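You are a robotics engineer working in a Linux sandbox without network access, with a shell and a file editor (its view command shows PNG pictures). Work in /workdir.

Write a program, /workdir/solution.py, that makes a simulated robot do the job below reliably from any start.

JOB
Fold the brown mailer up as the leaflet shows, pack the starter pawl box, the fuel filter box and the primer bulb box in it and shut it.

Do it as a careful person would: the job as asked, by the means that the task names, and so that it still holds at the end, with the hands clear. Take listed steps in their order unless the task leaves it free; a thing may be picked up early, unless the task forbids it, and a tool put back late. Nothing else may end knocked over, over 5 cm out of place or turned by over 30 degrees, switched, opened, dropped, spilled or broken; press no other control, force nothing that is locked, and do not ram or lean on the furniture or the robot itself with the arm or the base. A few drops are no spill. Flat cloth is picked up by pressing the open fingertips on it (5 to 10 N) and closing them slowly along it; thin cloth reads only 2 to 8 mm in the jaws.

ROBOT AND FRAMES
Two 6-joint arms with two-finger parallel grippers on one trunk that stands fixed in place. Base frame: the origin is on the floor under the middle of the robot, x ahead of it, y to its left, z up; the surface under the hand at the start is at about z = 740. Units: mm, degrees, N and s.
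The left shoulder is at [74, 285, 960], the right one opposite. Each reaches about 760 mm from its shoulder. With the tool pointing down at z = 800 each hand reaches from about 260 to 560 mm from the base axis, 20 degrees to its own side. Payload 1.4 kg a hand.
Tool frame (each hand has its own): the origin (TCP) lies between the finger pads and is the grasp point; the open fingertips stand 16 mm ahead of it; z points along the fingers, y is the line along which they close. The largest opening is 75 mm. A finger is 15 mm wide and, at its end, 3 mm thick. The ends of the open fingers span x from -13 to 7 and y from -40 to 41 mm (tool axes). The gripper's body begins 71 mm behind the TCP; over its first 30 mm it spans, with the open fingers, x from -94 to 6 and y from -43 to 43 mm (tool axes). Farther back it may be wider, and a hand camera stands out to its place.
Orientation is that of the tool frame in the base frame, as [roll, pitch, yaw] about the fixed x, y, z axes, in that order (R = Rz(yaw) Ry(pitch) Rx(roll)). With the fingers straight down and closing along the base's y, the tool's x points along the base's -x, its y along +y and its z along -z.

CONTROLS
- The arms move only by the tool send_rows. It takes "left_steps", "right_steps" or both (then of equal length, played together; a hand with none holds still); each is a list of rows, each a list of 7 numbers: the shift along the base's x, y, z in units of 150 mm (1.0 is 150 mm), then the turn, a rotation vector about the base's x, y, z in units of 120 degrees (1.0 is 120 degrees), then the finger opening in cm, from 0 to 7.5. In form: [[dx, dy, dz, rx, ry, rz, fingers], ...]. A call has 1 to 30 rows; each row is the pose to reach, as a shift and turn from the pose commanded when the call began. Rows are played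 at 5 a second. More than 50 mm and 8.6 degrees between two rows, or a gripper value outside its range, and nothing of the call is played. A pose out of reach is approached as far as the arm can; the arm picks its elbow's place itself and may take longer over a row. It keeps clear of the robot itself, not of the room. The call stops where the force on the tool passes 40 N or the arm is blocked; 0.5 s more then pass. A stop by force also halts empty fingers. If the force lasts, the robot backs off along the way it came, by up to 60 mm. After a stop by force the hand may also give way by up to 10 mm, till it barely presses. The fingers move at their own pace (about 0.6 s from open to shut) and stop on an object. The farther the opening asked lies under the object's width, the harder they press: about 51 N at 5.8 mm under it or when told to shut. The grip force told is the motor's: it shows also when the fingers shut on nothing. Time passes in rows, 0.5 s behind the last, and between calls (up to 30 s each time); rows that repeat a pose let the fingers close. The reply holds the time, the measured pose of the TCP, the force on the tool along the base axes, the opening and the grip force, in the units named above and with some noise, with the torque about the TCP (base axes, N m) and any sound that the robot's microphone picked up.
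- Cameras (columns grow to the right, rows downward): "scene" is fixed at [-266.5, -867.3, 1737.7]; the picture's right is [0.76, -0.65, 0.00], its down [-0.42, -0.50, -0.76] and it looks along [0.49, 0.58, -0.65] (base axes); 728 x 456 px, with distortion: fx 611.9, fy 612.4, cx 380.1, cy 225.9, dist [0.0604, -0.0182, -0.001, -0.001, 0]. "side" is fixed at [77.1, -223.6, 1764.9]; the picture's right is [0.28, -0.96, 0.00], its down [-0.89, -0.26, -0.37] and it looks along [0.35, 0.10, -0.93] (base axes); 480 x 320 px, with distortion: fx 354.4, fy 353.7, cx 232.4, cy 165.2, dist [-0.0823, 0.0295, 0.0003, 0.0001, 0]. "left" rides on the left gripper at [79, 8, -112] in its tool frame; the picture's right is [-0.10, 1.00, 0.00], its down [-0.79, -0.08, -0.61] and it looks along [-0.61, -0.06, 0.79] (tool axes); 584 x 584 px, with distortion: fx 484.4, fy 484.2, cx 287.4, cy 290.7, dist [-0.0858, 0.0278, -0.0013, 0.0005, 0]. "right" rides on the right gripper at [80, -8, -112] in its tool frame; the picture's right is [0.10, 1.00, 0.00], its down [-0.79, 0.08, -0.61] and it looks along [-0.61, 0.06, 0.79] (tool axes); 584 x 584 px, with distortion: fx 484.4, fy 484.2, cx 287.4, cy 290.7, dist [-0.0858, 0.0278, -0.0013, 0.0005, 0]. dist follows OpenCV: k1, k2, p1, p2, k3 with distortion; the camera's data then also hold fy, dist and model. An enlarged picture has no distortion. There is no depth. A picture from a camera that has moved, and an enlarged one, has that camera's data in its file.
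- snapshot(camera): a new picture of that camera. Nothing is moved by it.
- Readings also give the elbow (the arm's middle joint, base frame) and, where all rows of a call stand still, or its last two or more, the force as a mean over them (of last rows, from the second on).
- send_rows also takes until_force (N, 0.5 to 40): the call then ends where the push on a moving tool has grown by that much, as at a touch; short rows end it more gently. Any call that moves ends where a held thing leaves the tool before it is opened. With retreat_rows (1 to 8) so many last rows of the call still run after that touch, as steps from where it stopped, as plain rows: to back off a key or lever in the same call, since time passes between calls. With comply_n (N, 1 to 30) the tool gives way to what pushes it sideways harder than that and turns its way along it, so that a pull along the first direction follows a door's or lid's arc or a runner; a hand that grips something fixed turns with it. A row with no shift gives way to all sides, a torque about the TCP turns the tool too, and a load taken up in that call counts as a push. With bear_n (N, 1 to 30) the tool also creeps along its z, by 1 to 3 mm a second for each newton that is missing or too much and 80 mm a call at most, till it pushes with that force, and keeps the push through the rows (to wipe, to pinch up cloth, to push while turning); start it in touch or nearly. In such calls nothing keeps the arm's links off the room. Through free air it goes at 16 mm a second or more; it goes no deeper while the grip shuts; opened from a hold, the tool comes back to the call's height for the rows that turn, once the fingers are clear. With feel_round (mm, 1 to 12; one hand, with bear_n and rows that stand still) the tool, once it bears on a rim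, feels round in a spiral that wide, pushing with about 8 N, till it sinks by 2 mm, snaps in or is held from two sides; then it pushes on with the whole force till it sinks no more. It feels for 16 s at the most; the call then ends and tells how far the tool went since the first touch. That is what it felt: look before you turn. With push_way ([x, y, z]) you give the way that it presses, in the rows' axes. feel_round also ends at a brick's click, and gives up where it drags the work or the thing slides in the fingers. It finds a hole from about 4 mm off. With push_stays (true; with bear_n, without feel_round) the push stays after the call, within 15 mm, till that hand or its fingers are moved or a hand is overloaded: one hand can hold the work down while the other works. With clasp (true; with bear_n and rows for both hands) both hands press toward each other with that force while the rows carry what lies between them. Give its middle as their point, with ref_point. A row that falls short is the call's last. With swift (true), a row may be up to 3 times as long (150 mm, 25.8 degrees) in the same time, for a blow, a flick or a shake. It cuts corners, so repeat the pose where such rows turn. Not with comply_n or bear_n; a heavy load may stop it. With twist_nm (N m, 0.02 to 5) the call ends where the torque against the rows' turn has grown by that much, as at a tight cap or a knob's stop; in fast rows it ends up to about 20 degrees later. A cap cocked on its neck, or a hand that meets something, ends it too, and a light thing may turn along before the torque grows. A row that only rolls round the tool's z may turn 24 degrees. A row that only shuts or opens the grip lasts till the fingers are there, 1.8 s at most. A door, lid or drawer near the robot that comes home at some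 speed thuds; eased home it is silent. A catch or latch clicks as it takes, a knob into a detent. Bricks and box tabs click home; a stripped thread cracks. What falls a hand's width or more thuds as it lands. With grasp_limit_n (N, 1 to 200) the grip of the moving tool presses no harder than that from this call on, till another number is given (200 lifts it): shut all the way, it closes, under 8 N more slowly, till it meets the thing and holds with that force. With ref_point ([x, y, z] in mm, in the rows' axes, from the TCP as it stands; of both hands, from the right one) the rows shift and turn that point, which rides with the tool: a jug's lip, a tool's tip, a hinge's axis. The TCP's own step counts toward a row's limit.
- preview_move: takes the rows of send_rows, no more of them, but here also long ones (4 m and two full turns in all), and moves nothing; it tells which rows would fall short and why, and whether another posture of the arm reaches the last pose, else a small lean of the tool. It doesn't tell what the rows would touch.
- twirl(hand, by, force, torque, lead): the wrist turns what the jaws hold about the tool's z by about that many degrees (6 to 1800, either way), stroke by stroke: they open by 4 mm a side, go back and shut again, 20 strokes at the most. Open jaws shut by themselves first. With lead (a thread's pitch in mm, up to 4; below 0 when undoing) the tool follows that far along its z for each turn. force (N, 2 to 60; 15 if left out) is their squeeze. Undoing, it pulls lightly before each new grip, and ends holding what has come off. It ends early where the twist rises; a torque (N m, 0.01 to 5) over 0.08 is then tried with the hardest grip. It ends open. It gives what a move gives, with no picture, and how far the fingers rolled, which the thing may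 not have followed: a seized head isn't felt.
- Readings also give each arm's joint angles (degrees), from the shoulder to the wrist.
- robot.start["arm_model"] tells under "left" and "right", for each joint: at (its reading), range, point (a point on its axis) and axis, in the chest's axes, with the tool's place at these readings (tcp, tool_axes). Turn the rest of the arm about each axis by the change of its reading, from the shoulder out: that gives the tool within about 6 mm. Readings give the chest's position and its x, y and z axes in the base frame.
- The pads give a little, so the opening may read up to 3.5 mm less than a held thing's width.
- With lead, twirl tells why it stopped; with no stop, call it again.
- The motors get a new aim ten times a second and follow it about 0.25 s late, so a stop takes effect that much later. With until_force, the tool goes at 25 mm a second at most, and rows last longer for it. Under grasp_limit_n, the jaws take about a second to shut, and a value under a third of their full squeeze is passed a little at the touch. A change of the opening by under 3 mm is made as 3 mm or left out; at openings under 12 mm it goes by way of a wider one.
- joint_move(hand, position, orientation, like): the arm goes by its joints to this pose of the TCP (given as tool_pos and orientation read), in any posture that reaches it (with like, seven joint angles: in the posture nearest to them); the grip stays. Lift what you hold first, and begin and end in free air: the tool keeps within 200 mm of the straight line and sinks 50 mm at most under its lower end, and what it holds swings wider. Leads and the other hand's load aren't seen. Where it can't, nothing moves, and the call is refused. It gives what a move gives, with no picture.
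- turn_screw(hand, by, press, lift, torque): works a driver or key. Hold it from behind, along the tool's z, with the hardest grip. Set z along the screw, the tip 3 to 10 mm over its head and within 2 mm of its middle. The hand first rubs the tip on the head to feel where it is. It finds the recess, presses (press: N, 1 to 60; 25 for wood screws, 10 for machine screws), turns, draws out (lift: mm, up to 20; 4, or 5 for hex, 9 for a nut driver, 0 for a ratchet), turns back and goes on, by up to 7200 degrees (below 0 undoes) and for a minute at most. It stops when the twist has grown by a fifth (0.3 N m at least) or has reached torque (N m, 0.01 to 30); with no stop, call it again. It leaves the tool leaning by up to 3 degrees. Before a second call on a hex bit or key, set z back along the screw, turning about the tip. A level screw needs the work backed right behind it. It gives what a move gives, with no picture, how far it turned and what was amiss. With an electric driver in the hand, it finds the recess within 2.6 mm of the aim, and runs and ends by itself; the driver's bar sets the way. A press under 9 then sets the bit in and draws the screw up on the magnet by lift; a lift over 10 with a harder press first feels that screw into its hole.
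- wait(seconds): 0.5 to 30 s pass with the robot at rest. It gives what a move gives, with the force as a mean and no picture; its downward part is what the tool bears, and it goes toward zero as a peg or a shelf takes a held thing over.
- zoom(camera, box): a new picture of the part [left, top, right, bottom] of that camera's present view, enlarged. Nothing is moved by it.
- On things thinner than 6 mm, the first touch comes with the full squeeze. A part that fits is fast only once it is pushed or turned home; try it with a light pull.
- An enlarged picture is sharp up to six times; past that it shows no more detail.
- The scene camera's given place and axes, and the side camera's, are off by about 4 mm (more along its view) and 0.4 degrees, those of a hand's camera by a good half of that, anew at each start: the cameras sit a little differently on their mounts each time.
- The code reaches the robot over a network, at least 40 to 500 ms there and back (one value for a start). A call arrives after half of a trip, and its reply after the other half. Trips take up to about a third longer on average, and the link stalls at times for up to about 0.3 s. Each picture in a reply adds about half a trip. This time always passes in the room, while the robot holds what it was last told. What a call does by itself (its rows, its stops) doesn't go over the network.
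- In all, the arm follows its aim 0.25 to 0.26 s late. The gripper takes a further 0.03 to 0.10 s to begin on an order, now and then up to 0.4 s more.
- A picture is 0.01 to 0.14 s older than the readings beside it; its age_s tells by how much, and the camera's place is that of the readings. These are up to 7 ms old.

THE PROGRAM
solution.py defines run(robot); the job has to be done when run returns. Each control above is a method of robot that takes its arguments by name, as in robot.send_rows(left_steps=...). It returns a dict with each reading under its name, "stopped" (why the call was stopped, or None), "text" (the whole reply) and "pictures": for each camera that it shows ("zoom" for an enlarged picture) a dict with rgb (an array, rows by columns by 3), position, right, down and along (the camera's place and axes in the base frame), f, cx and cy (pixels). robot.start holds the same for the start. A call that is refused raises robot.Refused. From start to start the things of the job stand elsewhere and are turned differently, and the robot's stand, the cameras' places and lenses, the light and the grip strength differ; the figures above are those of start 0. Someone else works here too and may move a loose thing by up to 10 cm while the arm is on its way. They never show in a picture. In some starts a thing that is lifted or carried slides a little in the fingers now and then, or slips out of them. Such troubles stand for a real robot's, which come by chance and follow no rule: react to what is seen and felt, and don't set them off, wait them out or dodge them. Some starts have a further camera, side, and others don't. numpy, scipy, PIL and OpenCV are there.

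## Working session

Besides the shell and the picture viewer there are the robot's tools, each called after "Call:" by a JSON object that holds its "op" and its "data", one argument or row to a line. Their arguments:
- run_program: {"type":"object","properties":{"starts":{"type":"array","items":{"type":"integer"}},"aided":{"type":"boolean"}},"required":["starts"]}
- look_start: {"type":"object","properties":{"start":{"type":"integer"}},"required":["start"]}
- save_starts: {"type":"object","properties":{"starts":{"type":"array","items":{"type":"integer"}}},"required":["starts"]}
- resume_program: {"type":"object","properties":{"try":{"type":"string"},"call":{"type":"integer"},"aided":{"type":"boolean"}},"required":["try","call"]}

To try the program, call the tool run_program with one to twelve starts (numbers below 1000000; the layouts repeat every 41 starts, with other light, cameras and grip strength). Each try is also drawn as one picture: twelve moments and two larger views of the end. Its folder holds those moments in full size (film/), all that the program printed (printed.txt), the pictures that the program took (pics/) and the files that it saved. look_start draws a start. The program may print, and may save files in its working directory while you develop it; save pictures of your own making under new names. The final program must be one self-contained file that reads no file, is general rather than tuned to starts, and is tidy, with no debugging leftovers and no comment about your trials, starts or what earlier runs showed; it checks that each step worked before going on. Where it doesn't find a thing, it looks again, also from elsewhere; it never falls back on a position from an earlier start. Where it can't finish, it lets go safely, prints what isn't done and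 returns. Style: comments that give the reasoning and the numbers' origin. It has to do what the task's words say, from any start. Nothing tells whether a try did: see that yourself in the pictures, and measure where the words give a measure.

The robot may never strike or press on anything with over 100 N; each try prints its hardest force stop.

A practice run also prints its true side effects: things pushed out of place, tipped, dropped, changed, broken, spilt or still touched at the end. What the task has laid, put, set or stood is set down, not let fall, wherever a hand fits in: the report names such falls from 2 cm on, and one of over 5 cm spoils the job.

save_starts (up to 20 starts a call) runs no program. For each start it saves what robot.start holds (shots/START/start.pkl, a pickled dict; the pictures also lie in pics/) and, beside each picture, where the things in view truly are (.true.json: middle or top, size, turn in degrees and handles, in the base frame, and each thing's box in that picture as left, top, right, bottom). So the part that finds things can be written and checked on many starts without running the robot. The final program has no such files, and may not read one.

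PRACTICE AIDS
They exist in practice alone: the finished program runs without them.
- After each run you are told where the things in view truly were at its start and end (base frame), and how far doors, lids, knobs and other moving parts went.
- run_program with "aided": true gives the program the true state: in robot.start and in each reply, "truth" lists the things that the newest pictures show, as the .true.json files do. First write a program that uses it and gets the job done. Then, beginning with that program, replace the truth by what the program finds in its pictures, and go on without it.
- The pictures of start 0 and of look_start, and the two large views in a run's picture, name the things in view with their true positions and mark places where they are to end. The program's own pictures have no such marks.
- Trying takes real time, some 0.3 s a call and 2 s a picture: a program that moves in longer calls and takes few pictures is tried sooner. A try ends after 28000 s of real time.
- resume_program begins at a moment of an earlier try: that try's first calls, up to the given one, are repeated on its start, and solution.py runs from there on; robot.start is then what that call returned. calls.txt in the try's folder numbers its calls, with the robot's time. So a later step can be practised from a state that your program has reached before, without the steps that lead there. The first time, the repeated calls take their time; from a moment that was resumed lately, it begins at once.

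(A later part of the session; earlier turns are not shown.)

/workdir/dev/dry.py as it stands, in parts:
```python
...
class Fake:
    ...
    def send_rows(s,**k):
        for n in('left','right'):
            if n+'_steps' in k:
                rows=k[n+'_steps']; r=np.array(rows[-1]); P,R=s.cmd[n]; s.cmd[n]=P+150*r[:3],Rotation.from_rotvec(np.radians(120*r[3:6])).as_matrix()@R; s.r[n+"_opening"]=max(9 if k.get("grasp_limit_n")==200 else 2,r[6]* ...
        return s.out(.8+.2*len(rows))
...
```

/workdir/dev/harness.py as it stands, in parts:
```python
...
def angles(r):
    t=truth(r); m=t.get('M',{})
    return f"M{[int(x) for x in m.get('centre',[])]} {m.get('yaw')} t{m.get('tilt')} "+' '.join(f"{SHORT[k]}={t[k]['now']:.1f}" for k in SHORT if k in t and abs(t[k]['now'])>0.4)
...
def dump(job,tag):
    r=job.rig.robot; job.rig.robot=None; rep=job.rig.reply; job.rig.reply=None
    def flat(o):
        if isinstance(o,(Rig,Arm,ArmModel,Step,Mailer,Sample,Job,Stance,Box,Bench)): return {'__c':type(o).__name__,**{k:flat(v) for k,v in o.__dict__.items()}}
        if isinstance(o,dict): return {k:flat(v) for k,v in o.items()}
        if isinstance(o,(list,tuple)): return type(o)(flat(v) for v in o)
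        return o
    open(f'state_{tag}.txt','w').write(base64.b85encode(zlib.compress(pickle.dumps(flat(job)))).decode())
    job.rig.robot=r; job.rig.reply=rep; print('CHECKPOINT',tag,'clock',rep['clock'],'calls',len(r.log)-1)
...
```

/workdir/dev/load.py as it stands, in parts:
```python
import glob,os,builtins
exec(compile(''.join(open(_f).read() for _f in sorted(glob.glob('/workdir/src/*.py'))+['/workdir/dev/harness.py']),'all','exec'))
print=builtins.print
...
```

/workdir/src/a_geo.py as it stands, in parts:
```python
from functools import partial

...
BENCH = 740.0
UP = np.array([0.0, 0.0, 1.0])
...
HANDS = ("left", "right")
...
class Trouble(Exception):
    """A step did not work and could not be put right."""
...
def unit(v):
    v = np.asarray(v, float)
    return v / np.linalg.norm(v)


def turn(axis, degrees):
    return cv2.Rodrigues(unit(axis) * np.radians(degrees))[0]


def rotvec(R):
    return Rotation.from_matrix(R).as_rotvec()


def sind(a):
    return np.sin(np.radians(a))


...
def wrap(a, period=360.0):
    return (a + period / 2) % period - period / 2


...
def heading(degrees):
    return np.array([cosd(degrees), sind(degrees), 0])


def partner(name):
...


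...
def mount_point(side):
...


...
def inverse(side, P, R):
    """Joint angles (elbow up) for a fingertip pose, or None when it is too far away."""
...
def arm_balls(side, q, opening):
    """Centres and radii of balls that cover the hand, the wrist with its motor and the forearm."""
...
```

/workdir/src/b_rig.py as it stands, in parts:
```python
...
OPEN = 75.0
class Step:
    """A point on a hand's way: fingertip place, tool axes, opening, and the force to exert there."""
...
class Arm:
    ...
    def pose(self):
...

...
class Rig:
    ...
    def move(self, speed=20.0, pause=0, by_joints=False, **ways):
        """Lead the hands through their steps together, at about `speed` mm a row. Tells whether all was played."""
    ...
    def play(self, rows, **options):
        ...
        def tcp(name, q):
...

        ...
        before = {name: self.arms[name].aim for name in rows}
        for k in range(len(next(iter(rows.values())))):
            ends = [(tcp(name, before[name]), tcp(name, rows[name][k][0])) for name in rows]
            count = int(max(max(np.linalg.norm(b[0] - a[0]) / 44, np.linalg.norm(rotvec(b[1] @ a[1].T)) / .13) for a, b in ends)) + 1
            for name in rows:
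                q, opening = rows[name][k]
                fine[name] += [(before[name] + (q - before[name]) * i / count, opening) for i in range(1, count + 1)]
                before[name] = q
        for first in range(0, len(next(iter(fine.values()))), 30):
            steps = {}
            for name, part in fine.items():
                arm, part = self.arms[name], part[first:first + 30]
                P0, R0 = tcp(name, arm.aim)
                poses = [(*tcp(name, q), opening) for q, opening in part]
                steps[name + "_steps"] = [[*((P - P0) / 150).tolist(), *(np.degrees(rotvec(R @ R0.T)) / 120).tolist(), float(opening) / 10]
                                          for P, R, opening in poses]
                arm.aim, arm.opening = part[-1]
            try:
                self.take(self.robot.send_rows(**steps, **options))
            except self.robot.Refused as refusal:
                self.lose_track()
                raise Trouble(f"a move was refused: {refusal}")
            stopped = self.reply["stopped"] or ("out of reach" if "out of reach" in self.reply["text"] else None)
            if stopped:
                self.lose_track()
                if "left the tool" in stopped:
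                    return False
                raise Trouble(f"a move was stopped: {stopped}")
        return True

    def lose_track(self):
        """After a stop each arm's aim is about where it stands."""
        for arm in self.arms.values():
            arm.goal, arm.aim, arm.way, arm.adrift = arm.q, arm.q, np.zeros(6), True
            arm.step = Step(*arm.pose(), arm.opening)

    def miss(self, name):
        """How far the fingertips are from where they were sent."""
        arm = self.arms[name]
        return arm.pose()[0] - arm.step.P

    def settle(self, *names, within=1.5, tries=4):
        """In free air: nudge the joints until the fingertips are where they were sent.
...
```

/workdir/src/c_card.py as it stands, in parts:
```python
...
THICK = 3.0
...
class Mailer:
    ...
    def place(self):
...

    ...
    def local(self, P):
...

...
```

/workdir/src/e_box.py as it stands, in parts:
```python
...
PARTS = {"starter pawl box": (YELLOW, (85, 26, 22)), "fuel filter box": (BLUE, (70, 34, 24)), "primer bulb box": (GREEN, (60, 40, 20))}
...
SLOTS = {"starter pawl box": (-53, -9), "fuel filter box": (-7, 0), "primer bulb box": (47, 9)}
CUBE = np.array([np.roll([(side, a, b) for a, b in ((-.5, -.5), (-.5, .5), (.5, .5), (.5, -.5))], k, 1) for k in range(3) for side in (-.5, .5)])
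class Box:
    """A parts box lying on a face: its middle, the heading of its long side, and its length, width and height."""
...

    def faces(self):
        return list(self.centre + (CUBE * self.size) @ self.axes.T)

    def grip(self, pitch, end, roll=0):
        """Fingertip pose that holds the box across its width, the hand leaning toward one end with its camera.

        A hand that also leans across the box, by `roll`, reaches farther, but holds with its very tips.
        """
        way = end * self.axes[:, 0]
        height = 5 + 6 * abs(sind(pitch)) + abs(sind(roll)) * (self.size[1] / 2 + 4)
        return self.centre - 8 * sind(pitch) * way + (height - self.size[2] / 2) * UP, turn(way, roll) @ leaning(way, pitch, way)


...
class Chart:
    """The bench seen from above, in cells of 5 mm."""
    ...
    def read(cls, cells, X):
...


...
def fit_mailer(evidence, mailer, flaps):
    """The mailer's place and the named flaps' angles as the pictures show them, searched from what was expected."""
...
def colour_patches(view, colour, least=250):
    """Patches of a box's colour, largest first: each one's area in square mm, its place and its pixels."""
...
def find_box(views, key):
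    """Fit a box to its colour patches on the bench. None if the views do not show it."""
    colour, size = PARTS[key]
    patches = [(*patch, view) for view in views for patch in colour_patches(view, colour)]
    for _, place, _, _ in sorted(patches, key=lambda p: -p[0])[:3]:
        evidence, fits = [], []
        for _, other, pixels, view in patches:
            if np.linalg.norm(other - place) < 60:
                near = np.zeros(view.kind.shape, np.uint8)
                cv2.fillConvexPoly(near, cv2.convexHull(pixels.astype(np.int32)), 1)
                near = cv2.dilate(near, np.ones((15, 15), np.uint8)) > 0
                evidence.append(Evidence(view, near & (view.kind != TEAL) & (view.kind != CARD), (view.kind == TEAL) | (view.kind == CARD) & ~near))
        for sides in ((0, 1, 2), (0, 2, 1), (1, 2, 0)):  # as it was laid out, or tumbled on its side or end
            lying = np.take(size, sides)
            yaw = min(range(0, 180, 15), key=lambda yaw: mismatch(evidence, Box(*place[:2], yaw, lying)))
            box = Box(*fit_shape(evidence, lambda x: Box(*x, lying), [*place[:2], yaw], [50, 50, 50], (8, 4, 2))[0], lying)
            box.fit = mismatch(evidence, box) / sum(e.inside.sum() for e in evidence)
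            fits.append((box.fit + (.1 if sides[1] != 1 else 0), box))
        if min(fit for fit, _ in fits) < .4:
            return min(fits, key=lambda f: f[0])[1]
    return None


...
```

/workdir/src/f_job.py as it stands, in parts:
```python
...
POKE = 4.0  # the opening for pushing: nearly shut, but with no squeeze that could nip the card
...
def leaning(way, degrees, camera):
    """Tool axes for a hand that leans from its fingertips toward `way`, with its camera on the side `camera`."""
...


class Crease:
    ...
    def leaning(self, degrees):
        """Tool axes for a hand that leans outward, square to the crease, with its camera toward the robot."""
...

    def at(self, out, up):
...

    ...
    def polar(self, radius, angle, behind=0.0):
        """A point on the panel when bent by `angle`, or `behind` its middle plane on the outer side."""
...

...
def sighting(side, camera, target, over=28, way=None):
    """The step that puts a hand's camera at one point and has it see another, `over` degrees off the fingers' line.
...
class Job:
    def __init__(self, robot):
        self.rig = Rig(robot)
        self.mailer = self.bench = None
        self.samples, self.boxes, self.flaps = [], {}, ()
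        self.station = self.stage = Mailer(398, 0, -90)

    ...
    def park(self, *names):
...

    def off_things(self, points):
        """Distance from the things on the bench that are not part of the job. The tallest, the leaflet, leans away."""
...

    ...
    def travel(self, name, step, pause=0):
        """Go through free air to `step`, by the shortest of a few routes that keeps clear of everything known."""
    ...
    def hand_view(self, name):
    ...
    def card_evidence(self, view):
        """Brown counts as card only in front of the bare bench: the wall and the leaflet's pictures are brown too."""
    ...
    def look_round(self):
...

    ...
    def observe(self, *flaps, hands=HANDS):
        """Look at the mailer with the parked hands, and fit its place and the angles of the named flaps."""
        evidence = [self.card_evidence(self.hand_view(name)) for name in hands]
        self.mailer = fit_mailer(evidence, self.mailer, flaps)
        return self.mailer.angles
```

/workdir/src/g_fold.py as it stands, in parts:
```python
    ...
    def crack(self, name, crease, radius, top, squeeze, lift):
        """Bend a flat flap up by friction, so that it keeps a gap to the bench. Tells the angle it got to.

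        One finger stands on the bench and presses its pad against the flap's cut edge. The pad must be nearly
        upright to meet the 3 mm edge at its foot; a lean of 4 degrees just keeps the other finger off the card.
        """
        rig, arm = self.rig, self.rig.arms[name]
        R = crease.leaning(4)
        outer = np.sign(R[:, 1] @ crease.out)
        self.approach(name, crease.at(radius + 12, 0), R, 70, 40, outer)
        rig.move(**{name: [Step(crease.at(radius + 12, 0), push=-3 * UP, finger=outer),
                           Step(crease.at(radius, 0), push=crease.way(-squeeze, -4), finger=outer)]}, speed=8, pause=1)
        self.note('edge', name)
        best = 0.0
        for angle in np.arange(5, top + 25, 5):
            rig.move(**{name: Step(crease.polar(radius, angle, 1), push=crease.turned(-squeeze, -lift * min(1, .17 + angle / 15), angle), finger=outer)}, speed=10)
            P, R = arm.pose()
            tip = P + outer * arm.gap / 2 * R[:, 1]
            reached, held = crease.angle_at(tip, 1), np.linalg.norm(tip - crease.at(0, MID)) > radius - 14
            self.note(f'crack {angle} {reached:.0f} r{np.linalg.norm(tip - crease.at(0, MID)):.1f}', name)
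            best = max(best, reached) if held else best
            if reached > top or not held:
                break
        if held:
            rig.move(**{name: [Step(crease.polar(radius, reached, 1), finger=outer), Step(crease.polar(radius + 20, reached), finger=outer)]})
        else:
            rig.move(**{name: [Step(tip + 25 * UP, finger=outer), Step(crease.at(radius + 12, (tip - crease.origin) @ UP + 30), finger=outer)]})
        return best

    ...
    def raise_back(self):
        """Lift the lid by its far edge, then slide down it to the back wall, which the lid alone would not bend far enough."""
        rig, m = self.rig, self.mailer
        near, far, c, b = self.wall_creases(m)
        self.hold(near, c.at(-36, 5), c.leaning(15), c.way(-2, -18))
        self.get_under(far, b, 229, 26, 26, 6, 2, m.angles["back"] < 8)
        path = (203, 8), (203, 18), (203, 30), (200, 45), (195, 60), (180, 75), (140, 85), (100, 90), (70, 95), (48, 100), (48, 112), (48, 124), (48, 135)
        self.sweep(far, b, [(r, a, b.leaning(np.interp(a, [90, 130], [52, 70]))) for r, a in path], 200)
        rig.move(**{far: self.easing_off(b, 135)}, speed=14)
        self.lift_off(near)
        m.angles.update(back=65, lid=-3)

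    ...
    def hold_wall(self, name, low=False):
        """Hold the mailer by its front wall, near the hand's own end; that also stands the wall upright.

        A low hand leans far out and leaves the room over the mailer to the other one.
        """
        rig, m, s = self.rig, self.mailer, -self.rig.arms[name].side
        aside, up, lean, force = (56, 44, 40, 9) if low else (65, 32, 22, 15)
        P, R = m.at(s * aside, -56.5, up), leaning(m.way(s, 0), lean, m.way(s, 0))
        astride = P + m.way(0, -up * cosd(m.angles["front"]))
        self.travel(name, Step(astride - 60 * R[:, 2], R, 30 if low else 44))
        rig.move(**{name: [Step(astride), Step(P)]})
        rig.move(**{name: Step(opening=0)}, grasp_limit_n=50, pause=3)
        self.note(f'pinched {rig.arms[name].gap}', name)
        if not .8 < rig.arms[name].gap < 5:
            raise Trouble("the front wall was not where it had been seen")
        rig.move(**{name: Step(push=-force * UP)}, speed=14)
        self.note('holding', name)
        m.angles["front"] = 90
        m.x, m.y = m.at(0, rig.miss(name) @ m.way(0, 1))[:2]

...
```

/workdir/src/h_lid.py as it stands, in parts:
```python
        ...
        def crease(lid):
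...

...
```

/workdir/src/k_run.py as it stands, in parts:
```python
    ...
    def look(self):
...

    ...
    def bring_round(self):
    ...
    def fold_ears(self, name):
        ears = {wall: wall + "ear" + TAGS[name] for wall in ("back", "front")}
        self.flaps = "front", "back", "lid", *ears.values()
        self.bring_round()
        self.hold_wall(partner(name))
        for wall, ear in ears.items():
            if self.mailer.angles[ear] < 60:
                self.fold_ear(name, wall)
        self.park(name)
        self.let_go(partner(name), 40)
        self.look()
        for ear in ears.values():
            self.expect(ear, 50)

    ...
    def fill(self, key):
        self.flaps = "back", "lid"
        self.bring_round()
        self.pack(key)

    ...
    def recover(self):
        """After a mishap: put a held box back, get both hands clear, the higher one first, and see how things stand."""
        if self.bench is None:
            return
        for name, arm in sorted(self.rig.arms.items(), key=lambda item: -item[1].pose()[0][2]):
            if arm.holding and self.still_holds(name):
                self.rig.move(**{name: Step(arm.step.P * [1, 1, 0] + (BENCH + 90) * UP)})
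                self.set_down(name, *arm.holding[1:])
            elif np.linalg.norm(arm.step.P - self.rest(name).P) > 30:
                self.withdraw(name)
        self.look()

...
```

```bash
cd /workdir && cat > src/i_pack.py <<'E'

    # ------------------------------------------------------------ the boxes

    def seek_box(self, key):
        """Look for a box from above where it was last known, and failing that all over the bench."""
        found = None
        if key in self.boxes:
            target = self.boxes[key].centre
            name = "left" if target[1] > 0 else "right"
            side = self.rig.arms[name].side
            out = (target - mount_point(side)) * [1, 1, 0]
            radius, out = np.linalg.norm(out), unit(out)
            steps = [sighting(side, target + (camera - radius) * out + height * UP, target, 20, -out)
                     for height in (370, 280) for camera in np.clip(radius - 120, 170, 330) + np.array([0, 50, 100])]
            self.park(partner(name))
            for step in [step for step in steps if self.ease(name, [(step.P, step.R)]) > 2][:1]:
                self.travel(name, step, pause=1)
                found = find_box([self.hand_view(name)], key)
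        if found is None:
            self.park(*HANDS)
            found = find_box(self.look_round(), key)
        if found is None:
            raise Trouble(f"the {key} was not found")
        self.boxes[key] = found

    def other_boxes(self, key):
        return cKDTree(np.vstack([box.points() for other, box in self.boxes.items() if other != key] + [np.zeros(3)]))

    def grip_ease(self, name, key, box, grip):
        """How easily a hand takes the box, lying so, in this grip; nothing if it would touch something else."""
        arm, (P, R) = self.rig.arms[name], box.grip(*grip)
        ease = self.ease(name, [(P, R), (P + 55 * UP, R)])
        if ease > 0:
            centres, radii = arm_balls(arm.side, inverse(arm.side, P, R), box.size[1] + 26)
            room = np.minimum(self.off_things(centres), self.other_boxes(key).query(centres)[0])
            if self.mailer.angles["front"] > 20:
                room = np.minimum(room, cKDTree(self.mailer.points()).query(centres)[0])
            ease = min(ease, 3 * (room - radii).min())
        return ease

    def packing_grip(self, key, box):
        """The best hand and grip for packing, and its ease. The hand has to lean 37 degrees to stay clear of the lid."""
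        return max(((name, (37, end, 0), self.grip_ease(name, key, box, (37, end, 0))) for name in HANDS for end in (1, -1)),
                   key=lambda c: min(c[2], 12) + (c[0] == ("left" if SLOTS[key][0] < 0 else "right")))

    def shifting_grip(self, key, box):
        """A hand and grip that take the box to a berth out of the mailer's way, where it lies well for packing; or None."""
        others = self.other_boxes(key)
        grips = [(pitch, end, roll) for roll in (0, 12, -12) for pitch in (20, 0, 37, -15) for end in (1, -1)]
        for name in HANDS if box.centre[1] > -40 else HANDS[::-1]:
            side, berths = self.rig.arms[name].side, []
            for radius, swing, turned in np.mgrid[330:620:30, -12:85:6, -40:41:20].reshape(3, -1).T:
                berth = Box(*(mount_point(side) + radius * heading(side * swing))[:2], side * swing + turned, box.size)
                points = berth.points()
                room = min(Chart.read(self.needed, points).min() + 15, Chart.read(self.bench.inland, points).min(),
                           Chart.read(self.bench.free, points).min() - 15, others.query(points)[0].min() - 10)
                if room > 32:
                    ease = self.grip_ease(name, key, berth, (37, -1, 0))
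                    berths.append((np.linalg.norm(berth.centre - box.centre) / 25 - min(ease, 22) - min(room, 70) / 3 + 50 * (ease < 10), berth))
            for least in (10, 4):
                usable = [grip for grip in grips if self.grip_ease(name, key, box, grip) > least]
                for _, berth in sorted(berths, key=lambda b: b[0])[:20] if usable else ():
                    for pitch, end, roll in usable:
                        for there in (end, -end):
                            if self.grip_ease(name, key, berth, (pitch, there, roll)) > least:
                                return name, (pitch, end, roll), berth, (pitch, there, roll)
        return None

    def sight_box(self, name, key, step):
        """Go to `step` over a box and look at it from there. Tells whether it still lies where it was thought to."""
        box = self.boxes[key]
        self.park(partner(name))
        self.travel(name, step, pause=1)
        seen = find_box([self.hand_view(name)], key)
        if seen is None:
            self.seek_box(key)
            return False
        turned = wrap(seen.yaw - box.yaw, 180)
        self.boxes[key] = Box(*seen.centre[:2], box.yaw + turned, seen.size)
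        self.log('box', key, name, box.centre, box.yaw, 'seen', seen.centre - box.centre, turned, seen.size)
        return np.linalg.norm(seen.centre - box.centre) < 15 and abs(turned) < 12

    def nudging_way(self, key, box):
        """The hand, its axes and the shift that best drag a box toward the middle of that hand's reach, clear of all else."""
        top, others, card, ways = box.top(), self.other_boxes(key), cKDTree(self.mailer.points()), []
        for name in HANDS:
            out = (top - mount_point(self.rig.arms[name].side)) * [1, 1, 0]
            for far, way in np.mgrid[60:121:30, 0:360:20].reshape(2, -1).T:
                shift = far * heading(way)
                swept = np.vstack([box.points() + share * shift for share in (.4, .7, 1)])
                room = min(others.query(swept)[0].min(), card.query(swept)[0].min(), Chart.read(self.bench.free, swept).min(),
                           Chart.read(self.bench.inland, swept).min())
                for lean in (15, 30, 0, -15, 45, -30, 60, -45):
                    R = leaning(-out, lean, -out)
                    if self.ease(name, [(top + share * shift + rise * UP, R) for share in (0, 1) for rise in (-15, 55)]) > 5:
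                        ways.append((abs(np.linalg.norm(out + shift) - 400) + 3 * max(0, 25 - room), name, R, shift))
                        break
        if not ways:
            raise Trouble(f"the {key} is out of reach")
        return min(ways, key=lambda way: way[0])[1:]

    def nudge(self, key):
        """A box that no hand can take where it lies is dragged away with the fingertips on its top."""
        name, R, shift = self.nudging_way(key, self.boxes[key])
        self.log('nudge', key, name, shift, R[:, 2])
        if not self.sight_box(name, key, Step(self.boxes[key].top() + 55 * UP, R, OPEN)):
            return
        rig, box = self.rig, self.boxes[key]
        rig.move(**{name: Step(box.top() + 15 * UP, opening=POKE)}, pause=1)
        rig.settle(name)
        rig.move(**{name: [Step(box.top()), Step(box.top(), push=-3 * UP), Step(box.top() + shift, push=1.5 * unit(shift) - 3 * UP),
                           Step(box.top() + shift), Step(box.top() + shift + 55 * UP)]}, speed=12)
        self.boxes[key] = Box(*(box.centre + shift)[:2], box.yaw, box.size)
        self.seek_box(key)

    def take(self, name, key, grip):
        """Pick a box up. Tells whether that worked; if not, the box's place has been seen anew."""
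        rig, arm, box = self.rig, self.rig.arms[name], self.boxes[key]
        P, R = box.grip(*grip)
        self.log('take', key, name, grip)
        if not self.sight_box(name, key, Step(P + 55 * UP, R, min(OPEN, box.size[1] + 26))):
            return False
        box = self.boxes[key]
        P, R = box.grip(*grip)
        rig.move(**{name: Step(P + 25 * UP, R, min(OPEN, box.size[1] + 26))})
        rig.settle(name)
        rig.move(**{name: Step(P)}, speed=12)
        rig.move(**{name: Step(opening=0)}, grasp_limit_n=12, pause=4)
        self.note(f'gripped {arm.gap}', name)
        if not box.size.min() - 4.5 < arm.gap < box.size[1] + 6:
            rig.move(**{name: [Step(opening=OPEN), Step(), Step(P + 55 * UP)]})
            self.seek_box(key)
            return False
        arm.holding = key, self.boxes.pop(key), grip
        rig.move(**{name: Step(P + 25 * UP)}, speed=12)
        return True

    def still_holds(self, name):
        """Whether the box is still between the fingers; if not, it is looked for."""
        arm = self.rig.arms[name]
        key, box, _ = arm.holding
        if arm.gap > 12:
            return True
        self.log('slipped', key, arm.pose()[0])
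        arm.holding, P = None, arm.pose()[0]
        self.rig.move(**{name: Step(P + 40 * UP)})
        self.boxes[key] = Box(*P[:2], box.yaw, box.size)
        self.locate(key)
        return False

    def release(self, name, P):
        """Lower the box until it stands, and open the fingers a little."""
        rig, arm = self.rig, self.rig.arms[name]
        rig.settle(name)
        rig.move(**{name: [Step(P + 4 * UP), Step(P, push=-2 * UP)]}, speed=10, pause=1)
        self.note('down', name)
        if not self.still_holds(name):
            return False
        if np.linalg.norm(rig.miss(name)) > 18:  # less than the lowest box's height, more than a slide in the fingers
            raise Trouble("the box came down on something")
        rig.move(**{name: Step(arm.pose()[0])})
        rig.move(**{name: Step(opening=arm.gap + 9)}, pause=2)
        arm.holding = None
        return True

    def set_down(self, name, berth, grip):
        key, (P, R) = self.rig.arms[name].holding[0], berth.grip(*grip)
        self.travel(name, Step(P + 25 * UP, R))
        if self.still_holds(name) and self.release(name, P):
            self.boxes[key] = berth
            self.rig.move(**{name: [Step(opening=min(OPEN, berth.size[1] + 24)), Step(P + 55 * UP)]})

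    def shift(self, key):
        choice = self.shifting_grip(key, self.boxes[key])
        if choice is None:
            self.nudge(key)
        elif self.take(choice[0], key, choice[1]):
            self.log('berth', choice[2].centre, choice[2].yaw)
            self.set_down(choice[0], *choice[2:])

    def clear_boxes(self):
        """Move the boxes out of the way of the blank and the hands."""
        for _ in range(12):
            in_the_way = [key for key, box in self.boxes.items() if Chart.read(self.needed, box.points()).min() < 8]
            if not in_the_way:
                return self.park(*HANDS)
            self.shift(max(in_the_way, key=lambda key: abs(self.boxes[key].centre[1])))
        raise Trouble("the boxes could not be cleared away")

    def slot(self, key, size):
        """The box in its place in the mailer, and the fingertip pose that puts it there."""
        m, (aside, tilt) = self.mailer, SLOTS[key]
        box = Box(*m.at(aside, 10)[:2], m.yaw - 90, size, BENCH + THICK)
        P, R = box.grip(37, 1)
        lean = turn(m.way(0, -1), tilt)
        return box, box.centre + lean @ (P - box.centre) + abs(sind(tilt)) * size[1] / 2 * UP, lean @ R

    def lay_in(self, name, key):
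        """Carry the box low to the mailer's side, see that the mailer is still there, and lift the box over the wall.

        It passes 40 mm above the wall, since it may have slid in the fingers.
        """
        rig, arm, (aside, _) = self.rig, self.rig.arms[name], SLOTS[key]
        size, before = arm.holding[1].size, self.mailer
        self.travel(name, Step(before.at(-arm.side * 200, -20, 40), self.slot(key, size)[2]), pause=1)
        if not self.still_holds(name):
            return
        self.observe(hands=[partner(name)])
        m, (box, P, R) = self.mailer, self.slot(key, size)
        if np.linalg.norm(m.place() - before.place()) > 20:
            raise Trouble("the mailer has been moved")
        above = P + m.way(-.2 * aside, -10, 102)
        rig.move(**{name: [Step(m.at(-arm.side * 190, -20, above[2] - BENCH), R), Step(above), Step(P + m.way(-.1 * aside, -3, 25))]}, speed=25)
        self.note('in', name)
        if self.still_holds(name) and self.release(name, P):
            rig.move(**{name: [Step(P + m.way(0, -6, 28)), Step(above)]})
            self.boxes[key] = box
            self.locate(key)

    def locate(self, key):
        """If the parked hands see the box down between the walls, it counts as packed; if not, it is sought on the bench."""
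        self.look()
        places = [self.mailer.local(place) for view in self.views for _, place, _ in colour_patches(view, PARTS[key][0], 100)]
        self.log('locate', key, np.array(places))
        if self.mailer.angles["outerL"] > 80 and any(abs(u) < 88 and abs(v) < 55 for u, v, _ in places):
            del self.boxes[key]
        else:
            self.seek_box(key)

    def pack(self, key):
        for _ in range(8):
            self.bring_round()
            if key not in self.boxes:
                return
            name, grip, ease = self.packing_grip(key, self.boxes[key])
            if ease < 6:
                self.shift(key)
            elif self.take(name, key, grip):
                self.lay_in(name, key)
        raise Trouble(f"the {key} could not be packed")
E
python3 - <<'E'
def sub(f,a,b,n=1):
    s=open(f).read(); assert a in s,(f,a); open(f,'w').write(s.replace(a,b,n))
sub('src/f_job.py','''        evidence = [self.card_evidence(self.hand_view(name)) for name in hands]
        self.mailer = fit_mailer(evidence, self.mailer, flaps)
''','''        self.views = [self.hand_view(name) for name in hands]
        self.mailer = fit_mailer([self.card_evidence(view) for view in self.views], self.mailer, flaps)
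''')
sub('src/f_job.py','self.samples, self.boxes, self.flaps = [], {}, ()','self.samples, self.views, self.boxes, self.flaps = [], [], {}, ()')
sub('dev/harness.py',"rep=job.rig.reply; job.rig.reply=None","rep=job.rig.reply; job.rig.reply=None; job.views=[]")
sub('src/e_box.py','''    def faces(self):
        return list(self.centre + (CUBE''','''    def top(self):
        return self.centre + self.size[2] / 2 * UP

    def faces(self):
        return list(self.centre + (CUBE''')
sub('src/e_box.py','''        A hand that also leans across the box, by `roll`, reaches farther, but holds with its very tips.
''','''        A hand that also leans a little across the box, by `roll`, reaches farther.
''')
sub('src/e_box.py','height = 5 + 6 * abs(sind(pitch)) + abs(sind(roll)) * (self.size[1] / 2 + 4)','height = 5 + 6 * abs(sind(pitch)) + 6 * abs(sind(roll))')
sub('src/e_box.py','for sides in ((0, 1, 2), (0, 2, 1), (1, 2, 0)):  # as it was laid out, or tumbled on its side or end','for sides in ((0, 1, 2), (0, 2, 1)):  # as it was laid out, or tumbled on its side')
sub('src/k_run.py','''        self.bring_round()
        self.pack(key)''','''        self.pack(key)''')
sub('src/k_run.py','(BENCH + 90) * UP','(BENCH + 115) * UP')
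f='src/g_fold.py'
sub(f,'''            rig.move(**{name: [Step(crease.polar(radius, reached, 1), finger=outer), Step(crease.polar(radius + 20, reached), finger=outer)]})
''','''            lower = [Step(crease.polar(radius, angle, 1), push=crease.turned(-squeeze, -1, angle), finger=outer) for angle in (20, 13)]
            rig.move(**{name: lower + [Step(crease.polar(radius, 13, 1), finger=outer), Step(crease.polar(radius + 20, 13), finger=outer)]})
''')
sub(f,'c.way(-2, -18)','c.way(-2, -16)')
sub(f,'(56, 44, 40, 9) if low','(58, 48, 48, 9) if low')
f='src/b_rig.py'
s=open(f).read()
a=s.index('        for first in range(0, len(next(iter(fine'); b=s.index('    def lose_track')
s=s[:a]+'''        for first in range(0, len(next(iter(fine.values()))), 30):
            steps, played = {}, {}
            for name, part in fine.items():
                arm, part = self.arms[name], part[first:first + 30]
                P0, R0 = tcp(name, arm.aim)
                poses = [(*tcp(name, q), opening) for q, opening in part]
                steps[name + "_steps"] = [[*((P - P0) / 150).tolist(), *(np.degrees(rotvec(R @ R0.T)) / 120).tolist(), float(opening) / 10]
                                          for P, R, opening in poses]
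                played[name] = [(arm.aim, arm.opening)] + part
            try:
                self.take(self.robot.send_rows(**steps, **options))
            except self.robot.Refused as refusal:
                self.break_off({name: aims[0] for name, aims in played.items()})
                raise Trouble(f"a move was refused: {refusal}")
            if stopped := self.reply["stopped"]:  # the robot now aims both arms where they stand
                self.break_off({name: (arm.q, arm.opening) for name, arm in self.arms.items()})
                if "left the tool" in stopped:
                    return False
                raise Trouble(f"a move was stopped: {stopped}")
            if short := re.search(r"out of reach.*?row (\\d+)", self.reply["text"]):  # the call ended with this row
                self.break_off({name: aims[int(short[1]) - 1] for name, aims in played.items()})
                raise Trouble("a move fell short")
            for name, aims in played.items():
                self.arms[name].aim, self.arms[name].opening = aims[-1]
        return True

    def break_off(self, aims):
        """A move did not run to its end. Go on from these aims and openings, which are right only roughly."""
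        for name, (aim, opening) in aims.items():
            arm = self.arms[name]
            arm.goal, arm.aim, arm.opening, arm.way, arm.adrift = arm.q, aim, opening, np.zeros(6), True
            arm.step = Step(*arm.pose(), opening)

'''+s[s.index('    def miss(self'):]
open(f,'w').write(s)
sub('src/a_geo.py','from functools import partial','import re\nfrom functools import partial')
E
grep -n "lose_track" src/*.py dev/*.py
```

```text
(no output)
```

```bash
cd /workdir && ls && wc -l src/*.py && cat dev/mk.sh && cat /tmp/e.py && cat dev/harness.py
```

```text
__pycache__
bak
dev
pics
runs
shots
solution.py
src
start0
   202 src/a_geo.py
   250 src/b_rig.py
    99 src/c_card.py
   253 src/d_cam.py
   216 src/e_box.py
   263 src/f_job.py
    97 src/fa_plan.py
   324 src/g_fold.py
   110 src/h_lid.py
   240 src/i_pack.py
   152 src/k_run.py
  2206 total
#!/bin/bash
# mk.sh [run-prefix tag]
cd /workdir; cat src/*.py dev/harness.py /tmp/e.py > solution.py
if [ -n "$1" ]; then d=$(ls -d runs/$1* | head -1); echo "STATE='''$(cat $d/state_$2.txt)'''" >> solution.py; grep "CHECKPOINT $2 " $d/log.txt; tail -1 $d/calls.txt; fi
python3 -m py_compile solution.py
def experiment(robot,j,g,m):
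    ROBOT[0]=robot
    stages_from(j,0,11,3)


# ======== development harness
import pickle, base64, zlib, time
np.set_printoptions(precision=1, suppress=True, linewidth=200)
def print(*a):
    with open('log.txt','a') as f: f.write(' '.join(str(x) for x in a)+'\n')
def truth(r): return {t['name'].replace('brown mailer ','').replace('brown mailer','M'):t for t in r.get('truth',[])}
SHORT={'front wall':'F','back wall':'B','lid':'L','tuck flap':'T','right outer wall':'RO','right wall top':'RT','right inner wall':'RI','left outer wall':'LO','left wall top':'LT','left inner wall':'LI','right front ear':'RFe','right back ear':'RBe','left front ear':'LFe','left back ear':'LBe','right lid wing':'Rw','left lid wing':'Lw'}
def angles(r):
    t=truth(r); m=t.get('M',{})
    return f"M{[int(x) for x in m.get('centre',[])]} {m.get('yaw')} t{m.get('tilt')} "+' '.join(f"{SHORT[k]}={t[k]['now']:.1f}" for k in SHORT if k in t and abs(t[k]['now'])>0.4)
class Rec:
    def __init__(s,robot): s._r=robot; s.start=robot.start; s.Refused=robot.Refused; s.log=[('start',{},robot.start)]
    def __getattr__(s,n):
        if n.startswith('__'): raise AttributeError(n)
        def f(**k):
            r=getattr(s._r,n)(**k); s.log.append((n,k,r)); return r
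        return f
    def save(s): pickle.dump(s.log,open('rec.pkl','wb'))
def true_mailer(r,old=None):
    t=truth(r); m=t['M']; M=Mailer(*m['centre'][:2],m['yaw'],old and old.angles)
    for k,n in NAMES.items():
        if k in t: M.angles[n]=t[k]['now']
    return M
NAMES={'front wall':'front','back wall':'back','lid':'lid','tuck flap':'tuck','right outer wall':'outerR','right wall top':'topR','right inner wall':'innerR','left outer wall':'outerL','left wall top':'topL','left inner wall':'innerL','right front ear':'frontearR','right back ear':'backearR','left front ear':'frontearL','left back ear':'backearL','right lid wing':'wingR','left lid wing':'wingL'}
def dump(job,tag):
    r=job.rig.robot; job.rig.robot=None; rep=job.rig.reply; job.rig.reply=None; job.views=[]
    def flat(o):
        if isinstance(o,(Rig,Arm,ArmModel,Step,Mailer,Sample,Job,Stance,Box,Bench)): return {'__c':type(o).__name__,**{k:flat(v) for k,v in o.__dict__.items()}}
        if isinstance(o,dict): return {k:flat(v) for k,v in o.items()}
        if isinstance(o,(list,tuple)): return type(o)(flat(v) for v in o)
        return o
    open(f'state_{tag}.txt','w').write(base64.b85encode(zlib.compress(pickle.dumps(flat(job)))).decode())
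    job.rig.robot=r; job.rig.reply=rep; print('CHECKPOINT',tag,'clock',rep['clock'],'calls',len(r.log)-1)
def restore(robot,text):
    def un(o):
        if isinstance(o,dict) and '__c' in o:
            x=object.__new__(globals()[o['__c']]); x.__dict__.update({k:un(v) for k,v in o.items() if k!='__c'}); return x
        if isinstance(o,dict): return {k:un(v) for k,v in o.items()}
        if isinstance(o,(list,tuple)): return type(o)(un(v) for v in o)
        return o
    job=un(pickle.loads(zlib.decompress(base64.b85decode(text)))); fresh=Job(robot)
    for k,v in fresh.__dict__.items(): job.__dict__.setdefault(k,v)
    for k,v in fresh.rig.__dict__.items(): job.rig.__dict__.setdefault(k,v)
    for a in job.rig.arms.values(): a.step.push=np.r_[a.step.push,0,0,0][:6]
    job.rig.robot=robot; job.rig.reply=robot.start; return job
def say(job,tag,*hands):
    g=job.rig; m=job.mailer
    print(tag,*[f"{h[0]} {m.local(g.arms[h].pose()[0])} miss {g.miss(h)@m.axes} F{g.arms[h].push()@m.axes} o{g.arms[h].gap:.0f}" for h in hands],angles(g.reply),*[l for l in g.reply['text'].split('\n') if l.startswith('heard')])
def peek(job,X,half=70,cam='scene'):
    v=View(PICS[cam]); c=v.project(X); H,W=v.rgb.shape[:2]; hw=half*W/H; c=np.clip(c,[hw,half],[W-hw,H-half])
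    return job.rig.robot.zoom(camera=cam,box=[int(c[0]-hw),int(c[1]-half),int(c[0]+hw),int(c[1]+half)])
Job.note=lambda j,tag,*h: say(j,tag,*h)
FING=np.array([(0,2,-5,5),(-6,4,-22,10),(-8,9,-45,14),(-32,10,-52,13),(-10,13,-70,16),(-45,13,-70,16),(-80,13,-76,14)],float)
BODY=np.array([(-10,30,-92,17),(-10,-30,-92,17),(-78,30,-92,17),(-78,-30,-92,17),(-44,25,-95,21),(-44,-25,-95,21),(-82,0,-112,16),(-44,0,-125,30),(-44,0,-160,30),(20,2,-138,6),(50,5,-138,6),(86,8,-137,16)],float)
def balls(side,q,op):
    P,R,pts,ax=chain(side,q)
    b=np.vstack([(FING+[0,op/2,0,0])*[1,s,1,1] for s in(1,-1)]+[BODY*[1,side,1,1]])
    return np.vstack([P+b[:,:3]@R.T,pts[4],pts[4]+68*ax[4],pts[3],(pts[3]+pts[4])/2]),np.r_[b[:,3],36,33,42,36]
def armgap(ql,ol,qr,orr,fingers=True):
    c1,r1=balls(1,ql,ol); c2,r2=balls(-1,qr,orr); D=np.linalg.norm(c1[:,None]-c2,axis=2)-r1[:,None]-r2
    if not fingers: D[:14,:14]=999; D[[0,1,7,8]]=999; D[:,[0,1,7,8]]=999
    return D.min()
def posed(name,P,R,op,push=(0,0,0),finger=0):
    a=Arm(name); a.model=ArmModel(a.side,np.zeros(23)); q=inverse(a.side,np.asarray(P,float)-finger*op/2*R[:,1],R)
    return None if q is None else (q,q+a.load(q,np.asarray(push,float))*(1/STIFFNESS+ArmModel(1).flex),op)
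def report(l,r):
    if l is None or r is None: return 'unreachable'
    return f"margin {margin(l[0]):.0f}/{margin(l[1]):.0f} {margin(r[0]):.0f}/{margin(r[1]):.0f} body {body_clearance(1,l[1]):.0f} {body_clearance(-1,r[1]):.0f} gap real {armgap(l[0],l[2],r[0],r[2]):.0f} cmd {armgap(l[1],l[2],r[1],r[2],False):.0f}"
PICS={}
def run(robot):
    robot=Rec(robot)
    try:
        if 'STATE' in globals():
            j=restore(robot,STATE); PICS['scene']=robot.snapshot(camera='scene')['pictures']['scene']
        else: j=Job(robot); PICS['scene']=robot.start['pictures']['scene']
        Rig.note=lambda g,tag,*h: say(j,tag,*h)
        experiment(robot,j,j.rig,j.mailer)
    except Exception:
        import traceback; print(traceback.format_exc()[-900:]); print(robot.log[-1][2]['text'][:400])
    for n,k,r in robot.log:
        r.pop('pictures',None) if n!='start' else None
    pickle.dump(OBS,open('obs.pkl','wb'))
    robot.save()
def look(j,tag='',cam='side'):
    j.rig.robot.snapshot(camera=cam); j.rig.take(j.rig.robot.wait(seconds=.5)); j.mailer=true_mailer(j.rig.reply,j.mailer); say(j,tag)
def adopt(j):
    for n,a in j.rig.arms.items(): a.read(j.rig.reply)
Job.log=lambda j,*a: print(*[np.round(x,1) if isinstance(x,(float,list,np.ndarray)) else x for x in a])

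OBS=[]
_fit_mailer=fit_mailer
def fit_mailer(evidence,mailer,flaps):
    t0=time.process_time(); log=ROBOT[0].log; T={}
    for n,k,r in log[-len(evidence):]: T.update(truth(r))
    tr={n:T[k]['now'] for k,n in NAMES.items() if k in T}; tp=[*T['M']['centre'][:2],T['M']['yaw']] if 'M' in T else None
    OBS.append(dict(call=len(log)-1,prior=(mailer.place(),dict(mailer.angles)),flaps=flaps,truth=(tp,tr),ev=[(e.view.C,e.view.R,e.view.K,e.view.dist,zlib.compress((e.known+e.inside).astype(np.uint8).tobytes())) for e in evidence]))
    m=_fit_mailer(evidence,mailer,flaps)
    d=lambda a,b: np.r_[a[0]-b[0],a[1]-b[1],wrap(a[2]-b[2])]
    print('OBS',len(log)-1,f't{log[-1][2].get("clock",0):.0f}',np.r_[m.x,m.y,wrap(m.yaw)],'moved',d(m.place(),mailer.place()),'err',d(m.place(),tp) if tp else None,f'fit {m.fit:.3f} cpu {time.process_time()-t0:.1f}',*[f'{f} {m.angles[f]:.0f}/{tr.get(f,np.nan):.0f}' for f in PANELS if f in flaps or abs(m.angles[f]-tr.get(f,m.angles[f]))>12])
    return m
ROBOT=[None]
def stages_from(j,first=0,last=99,tries=3):
    ROBOT[0]=j.rig.robot
    for k,(what,stage) in enumerate(j.stages()):
        if first<=k<=last:
            print('STAGE',k,what,'clock',j.rig.reply['clock'])
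            if not j.attempt(what,stage,tries): print('FAILED',k,what); return False
            dump(j,f's{k}')
    print('DONE',j.rig.reply['clock']); return True
```

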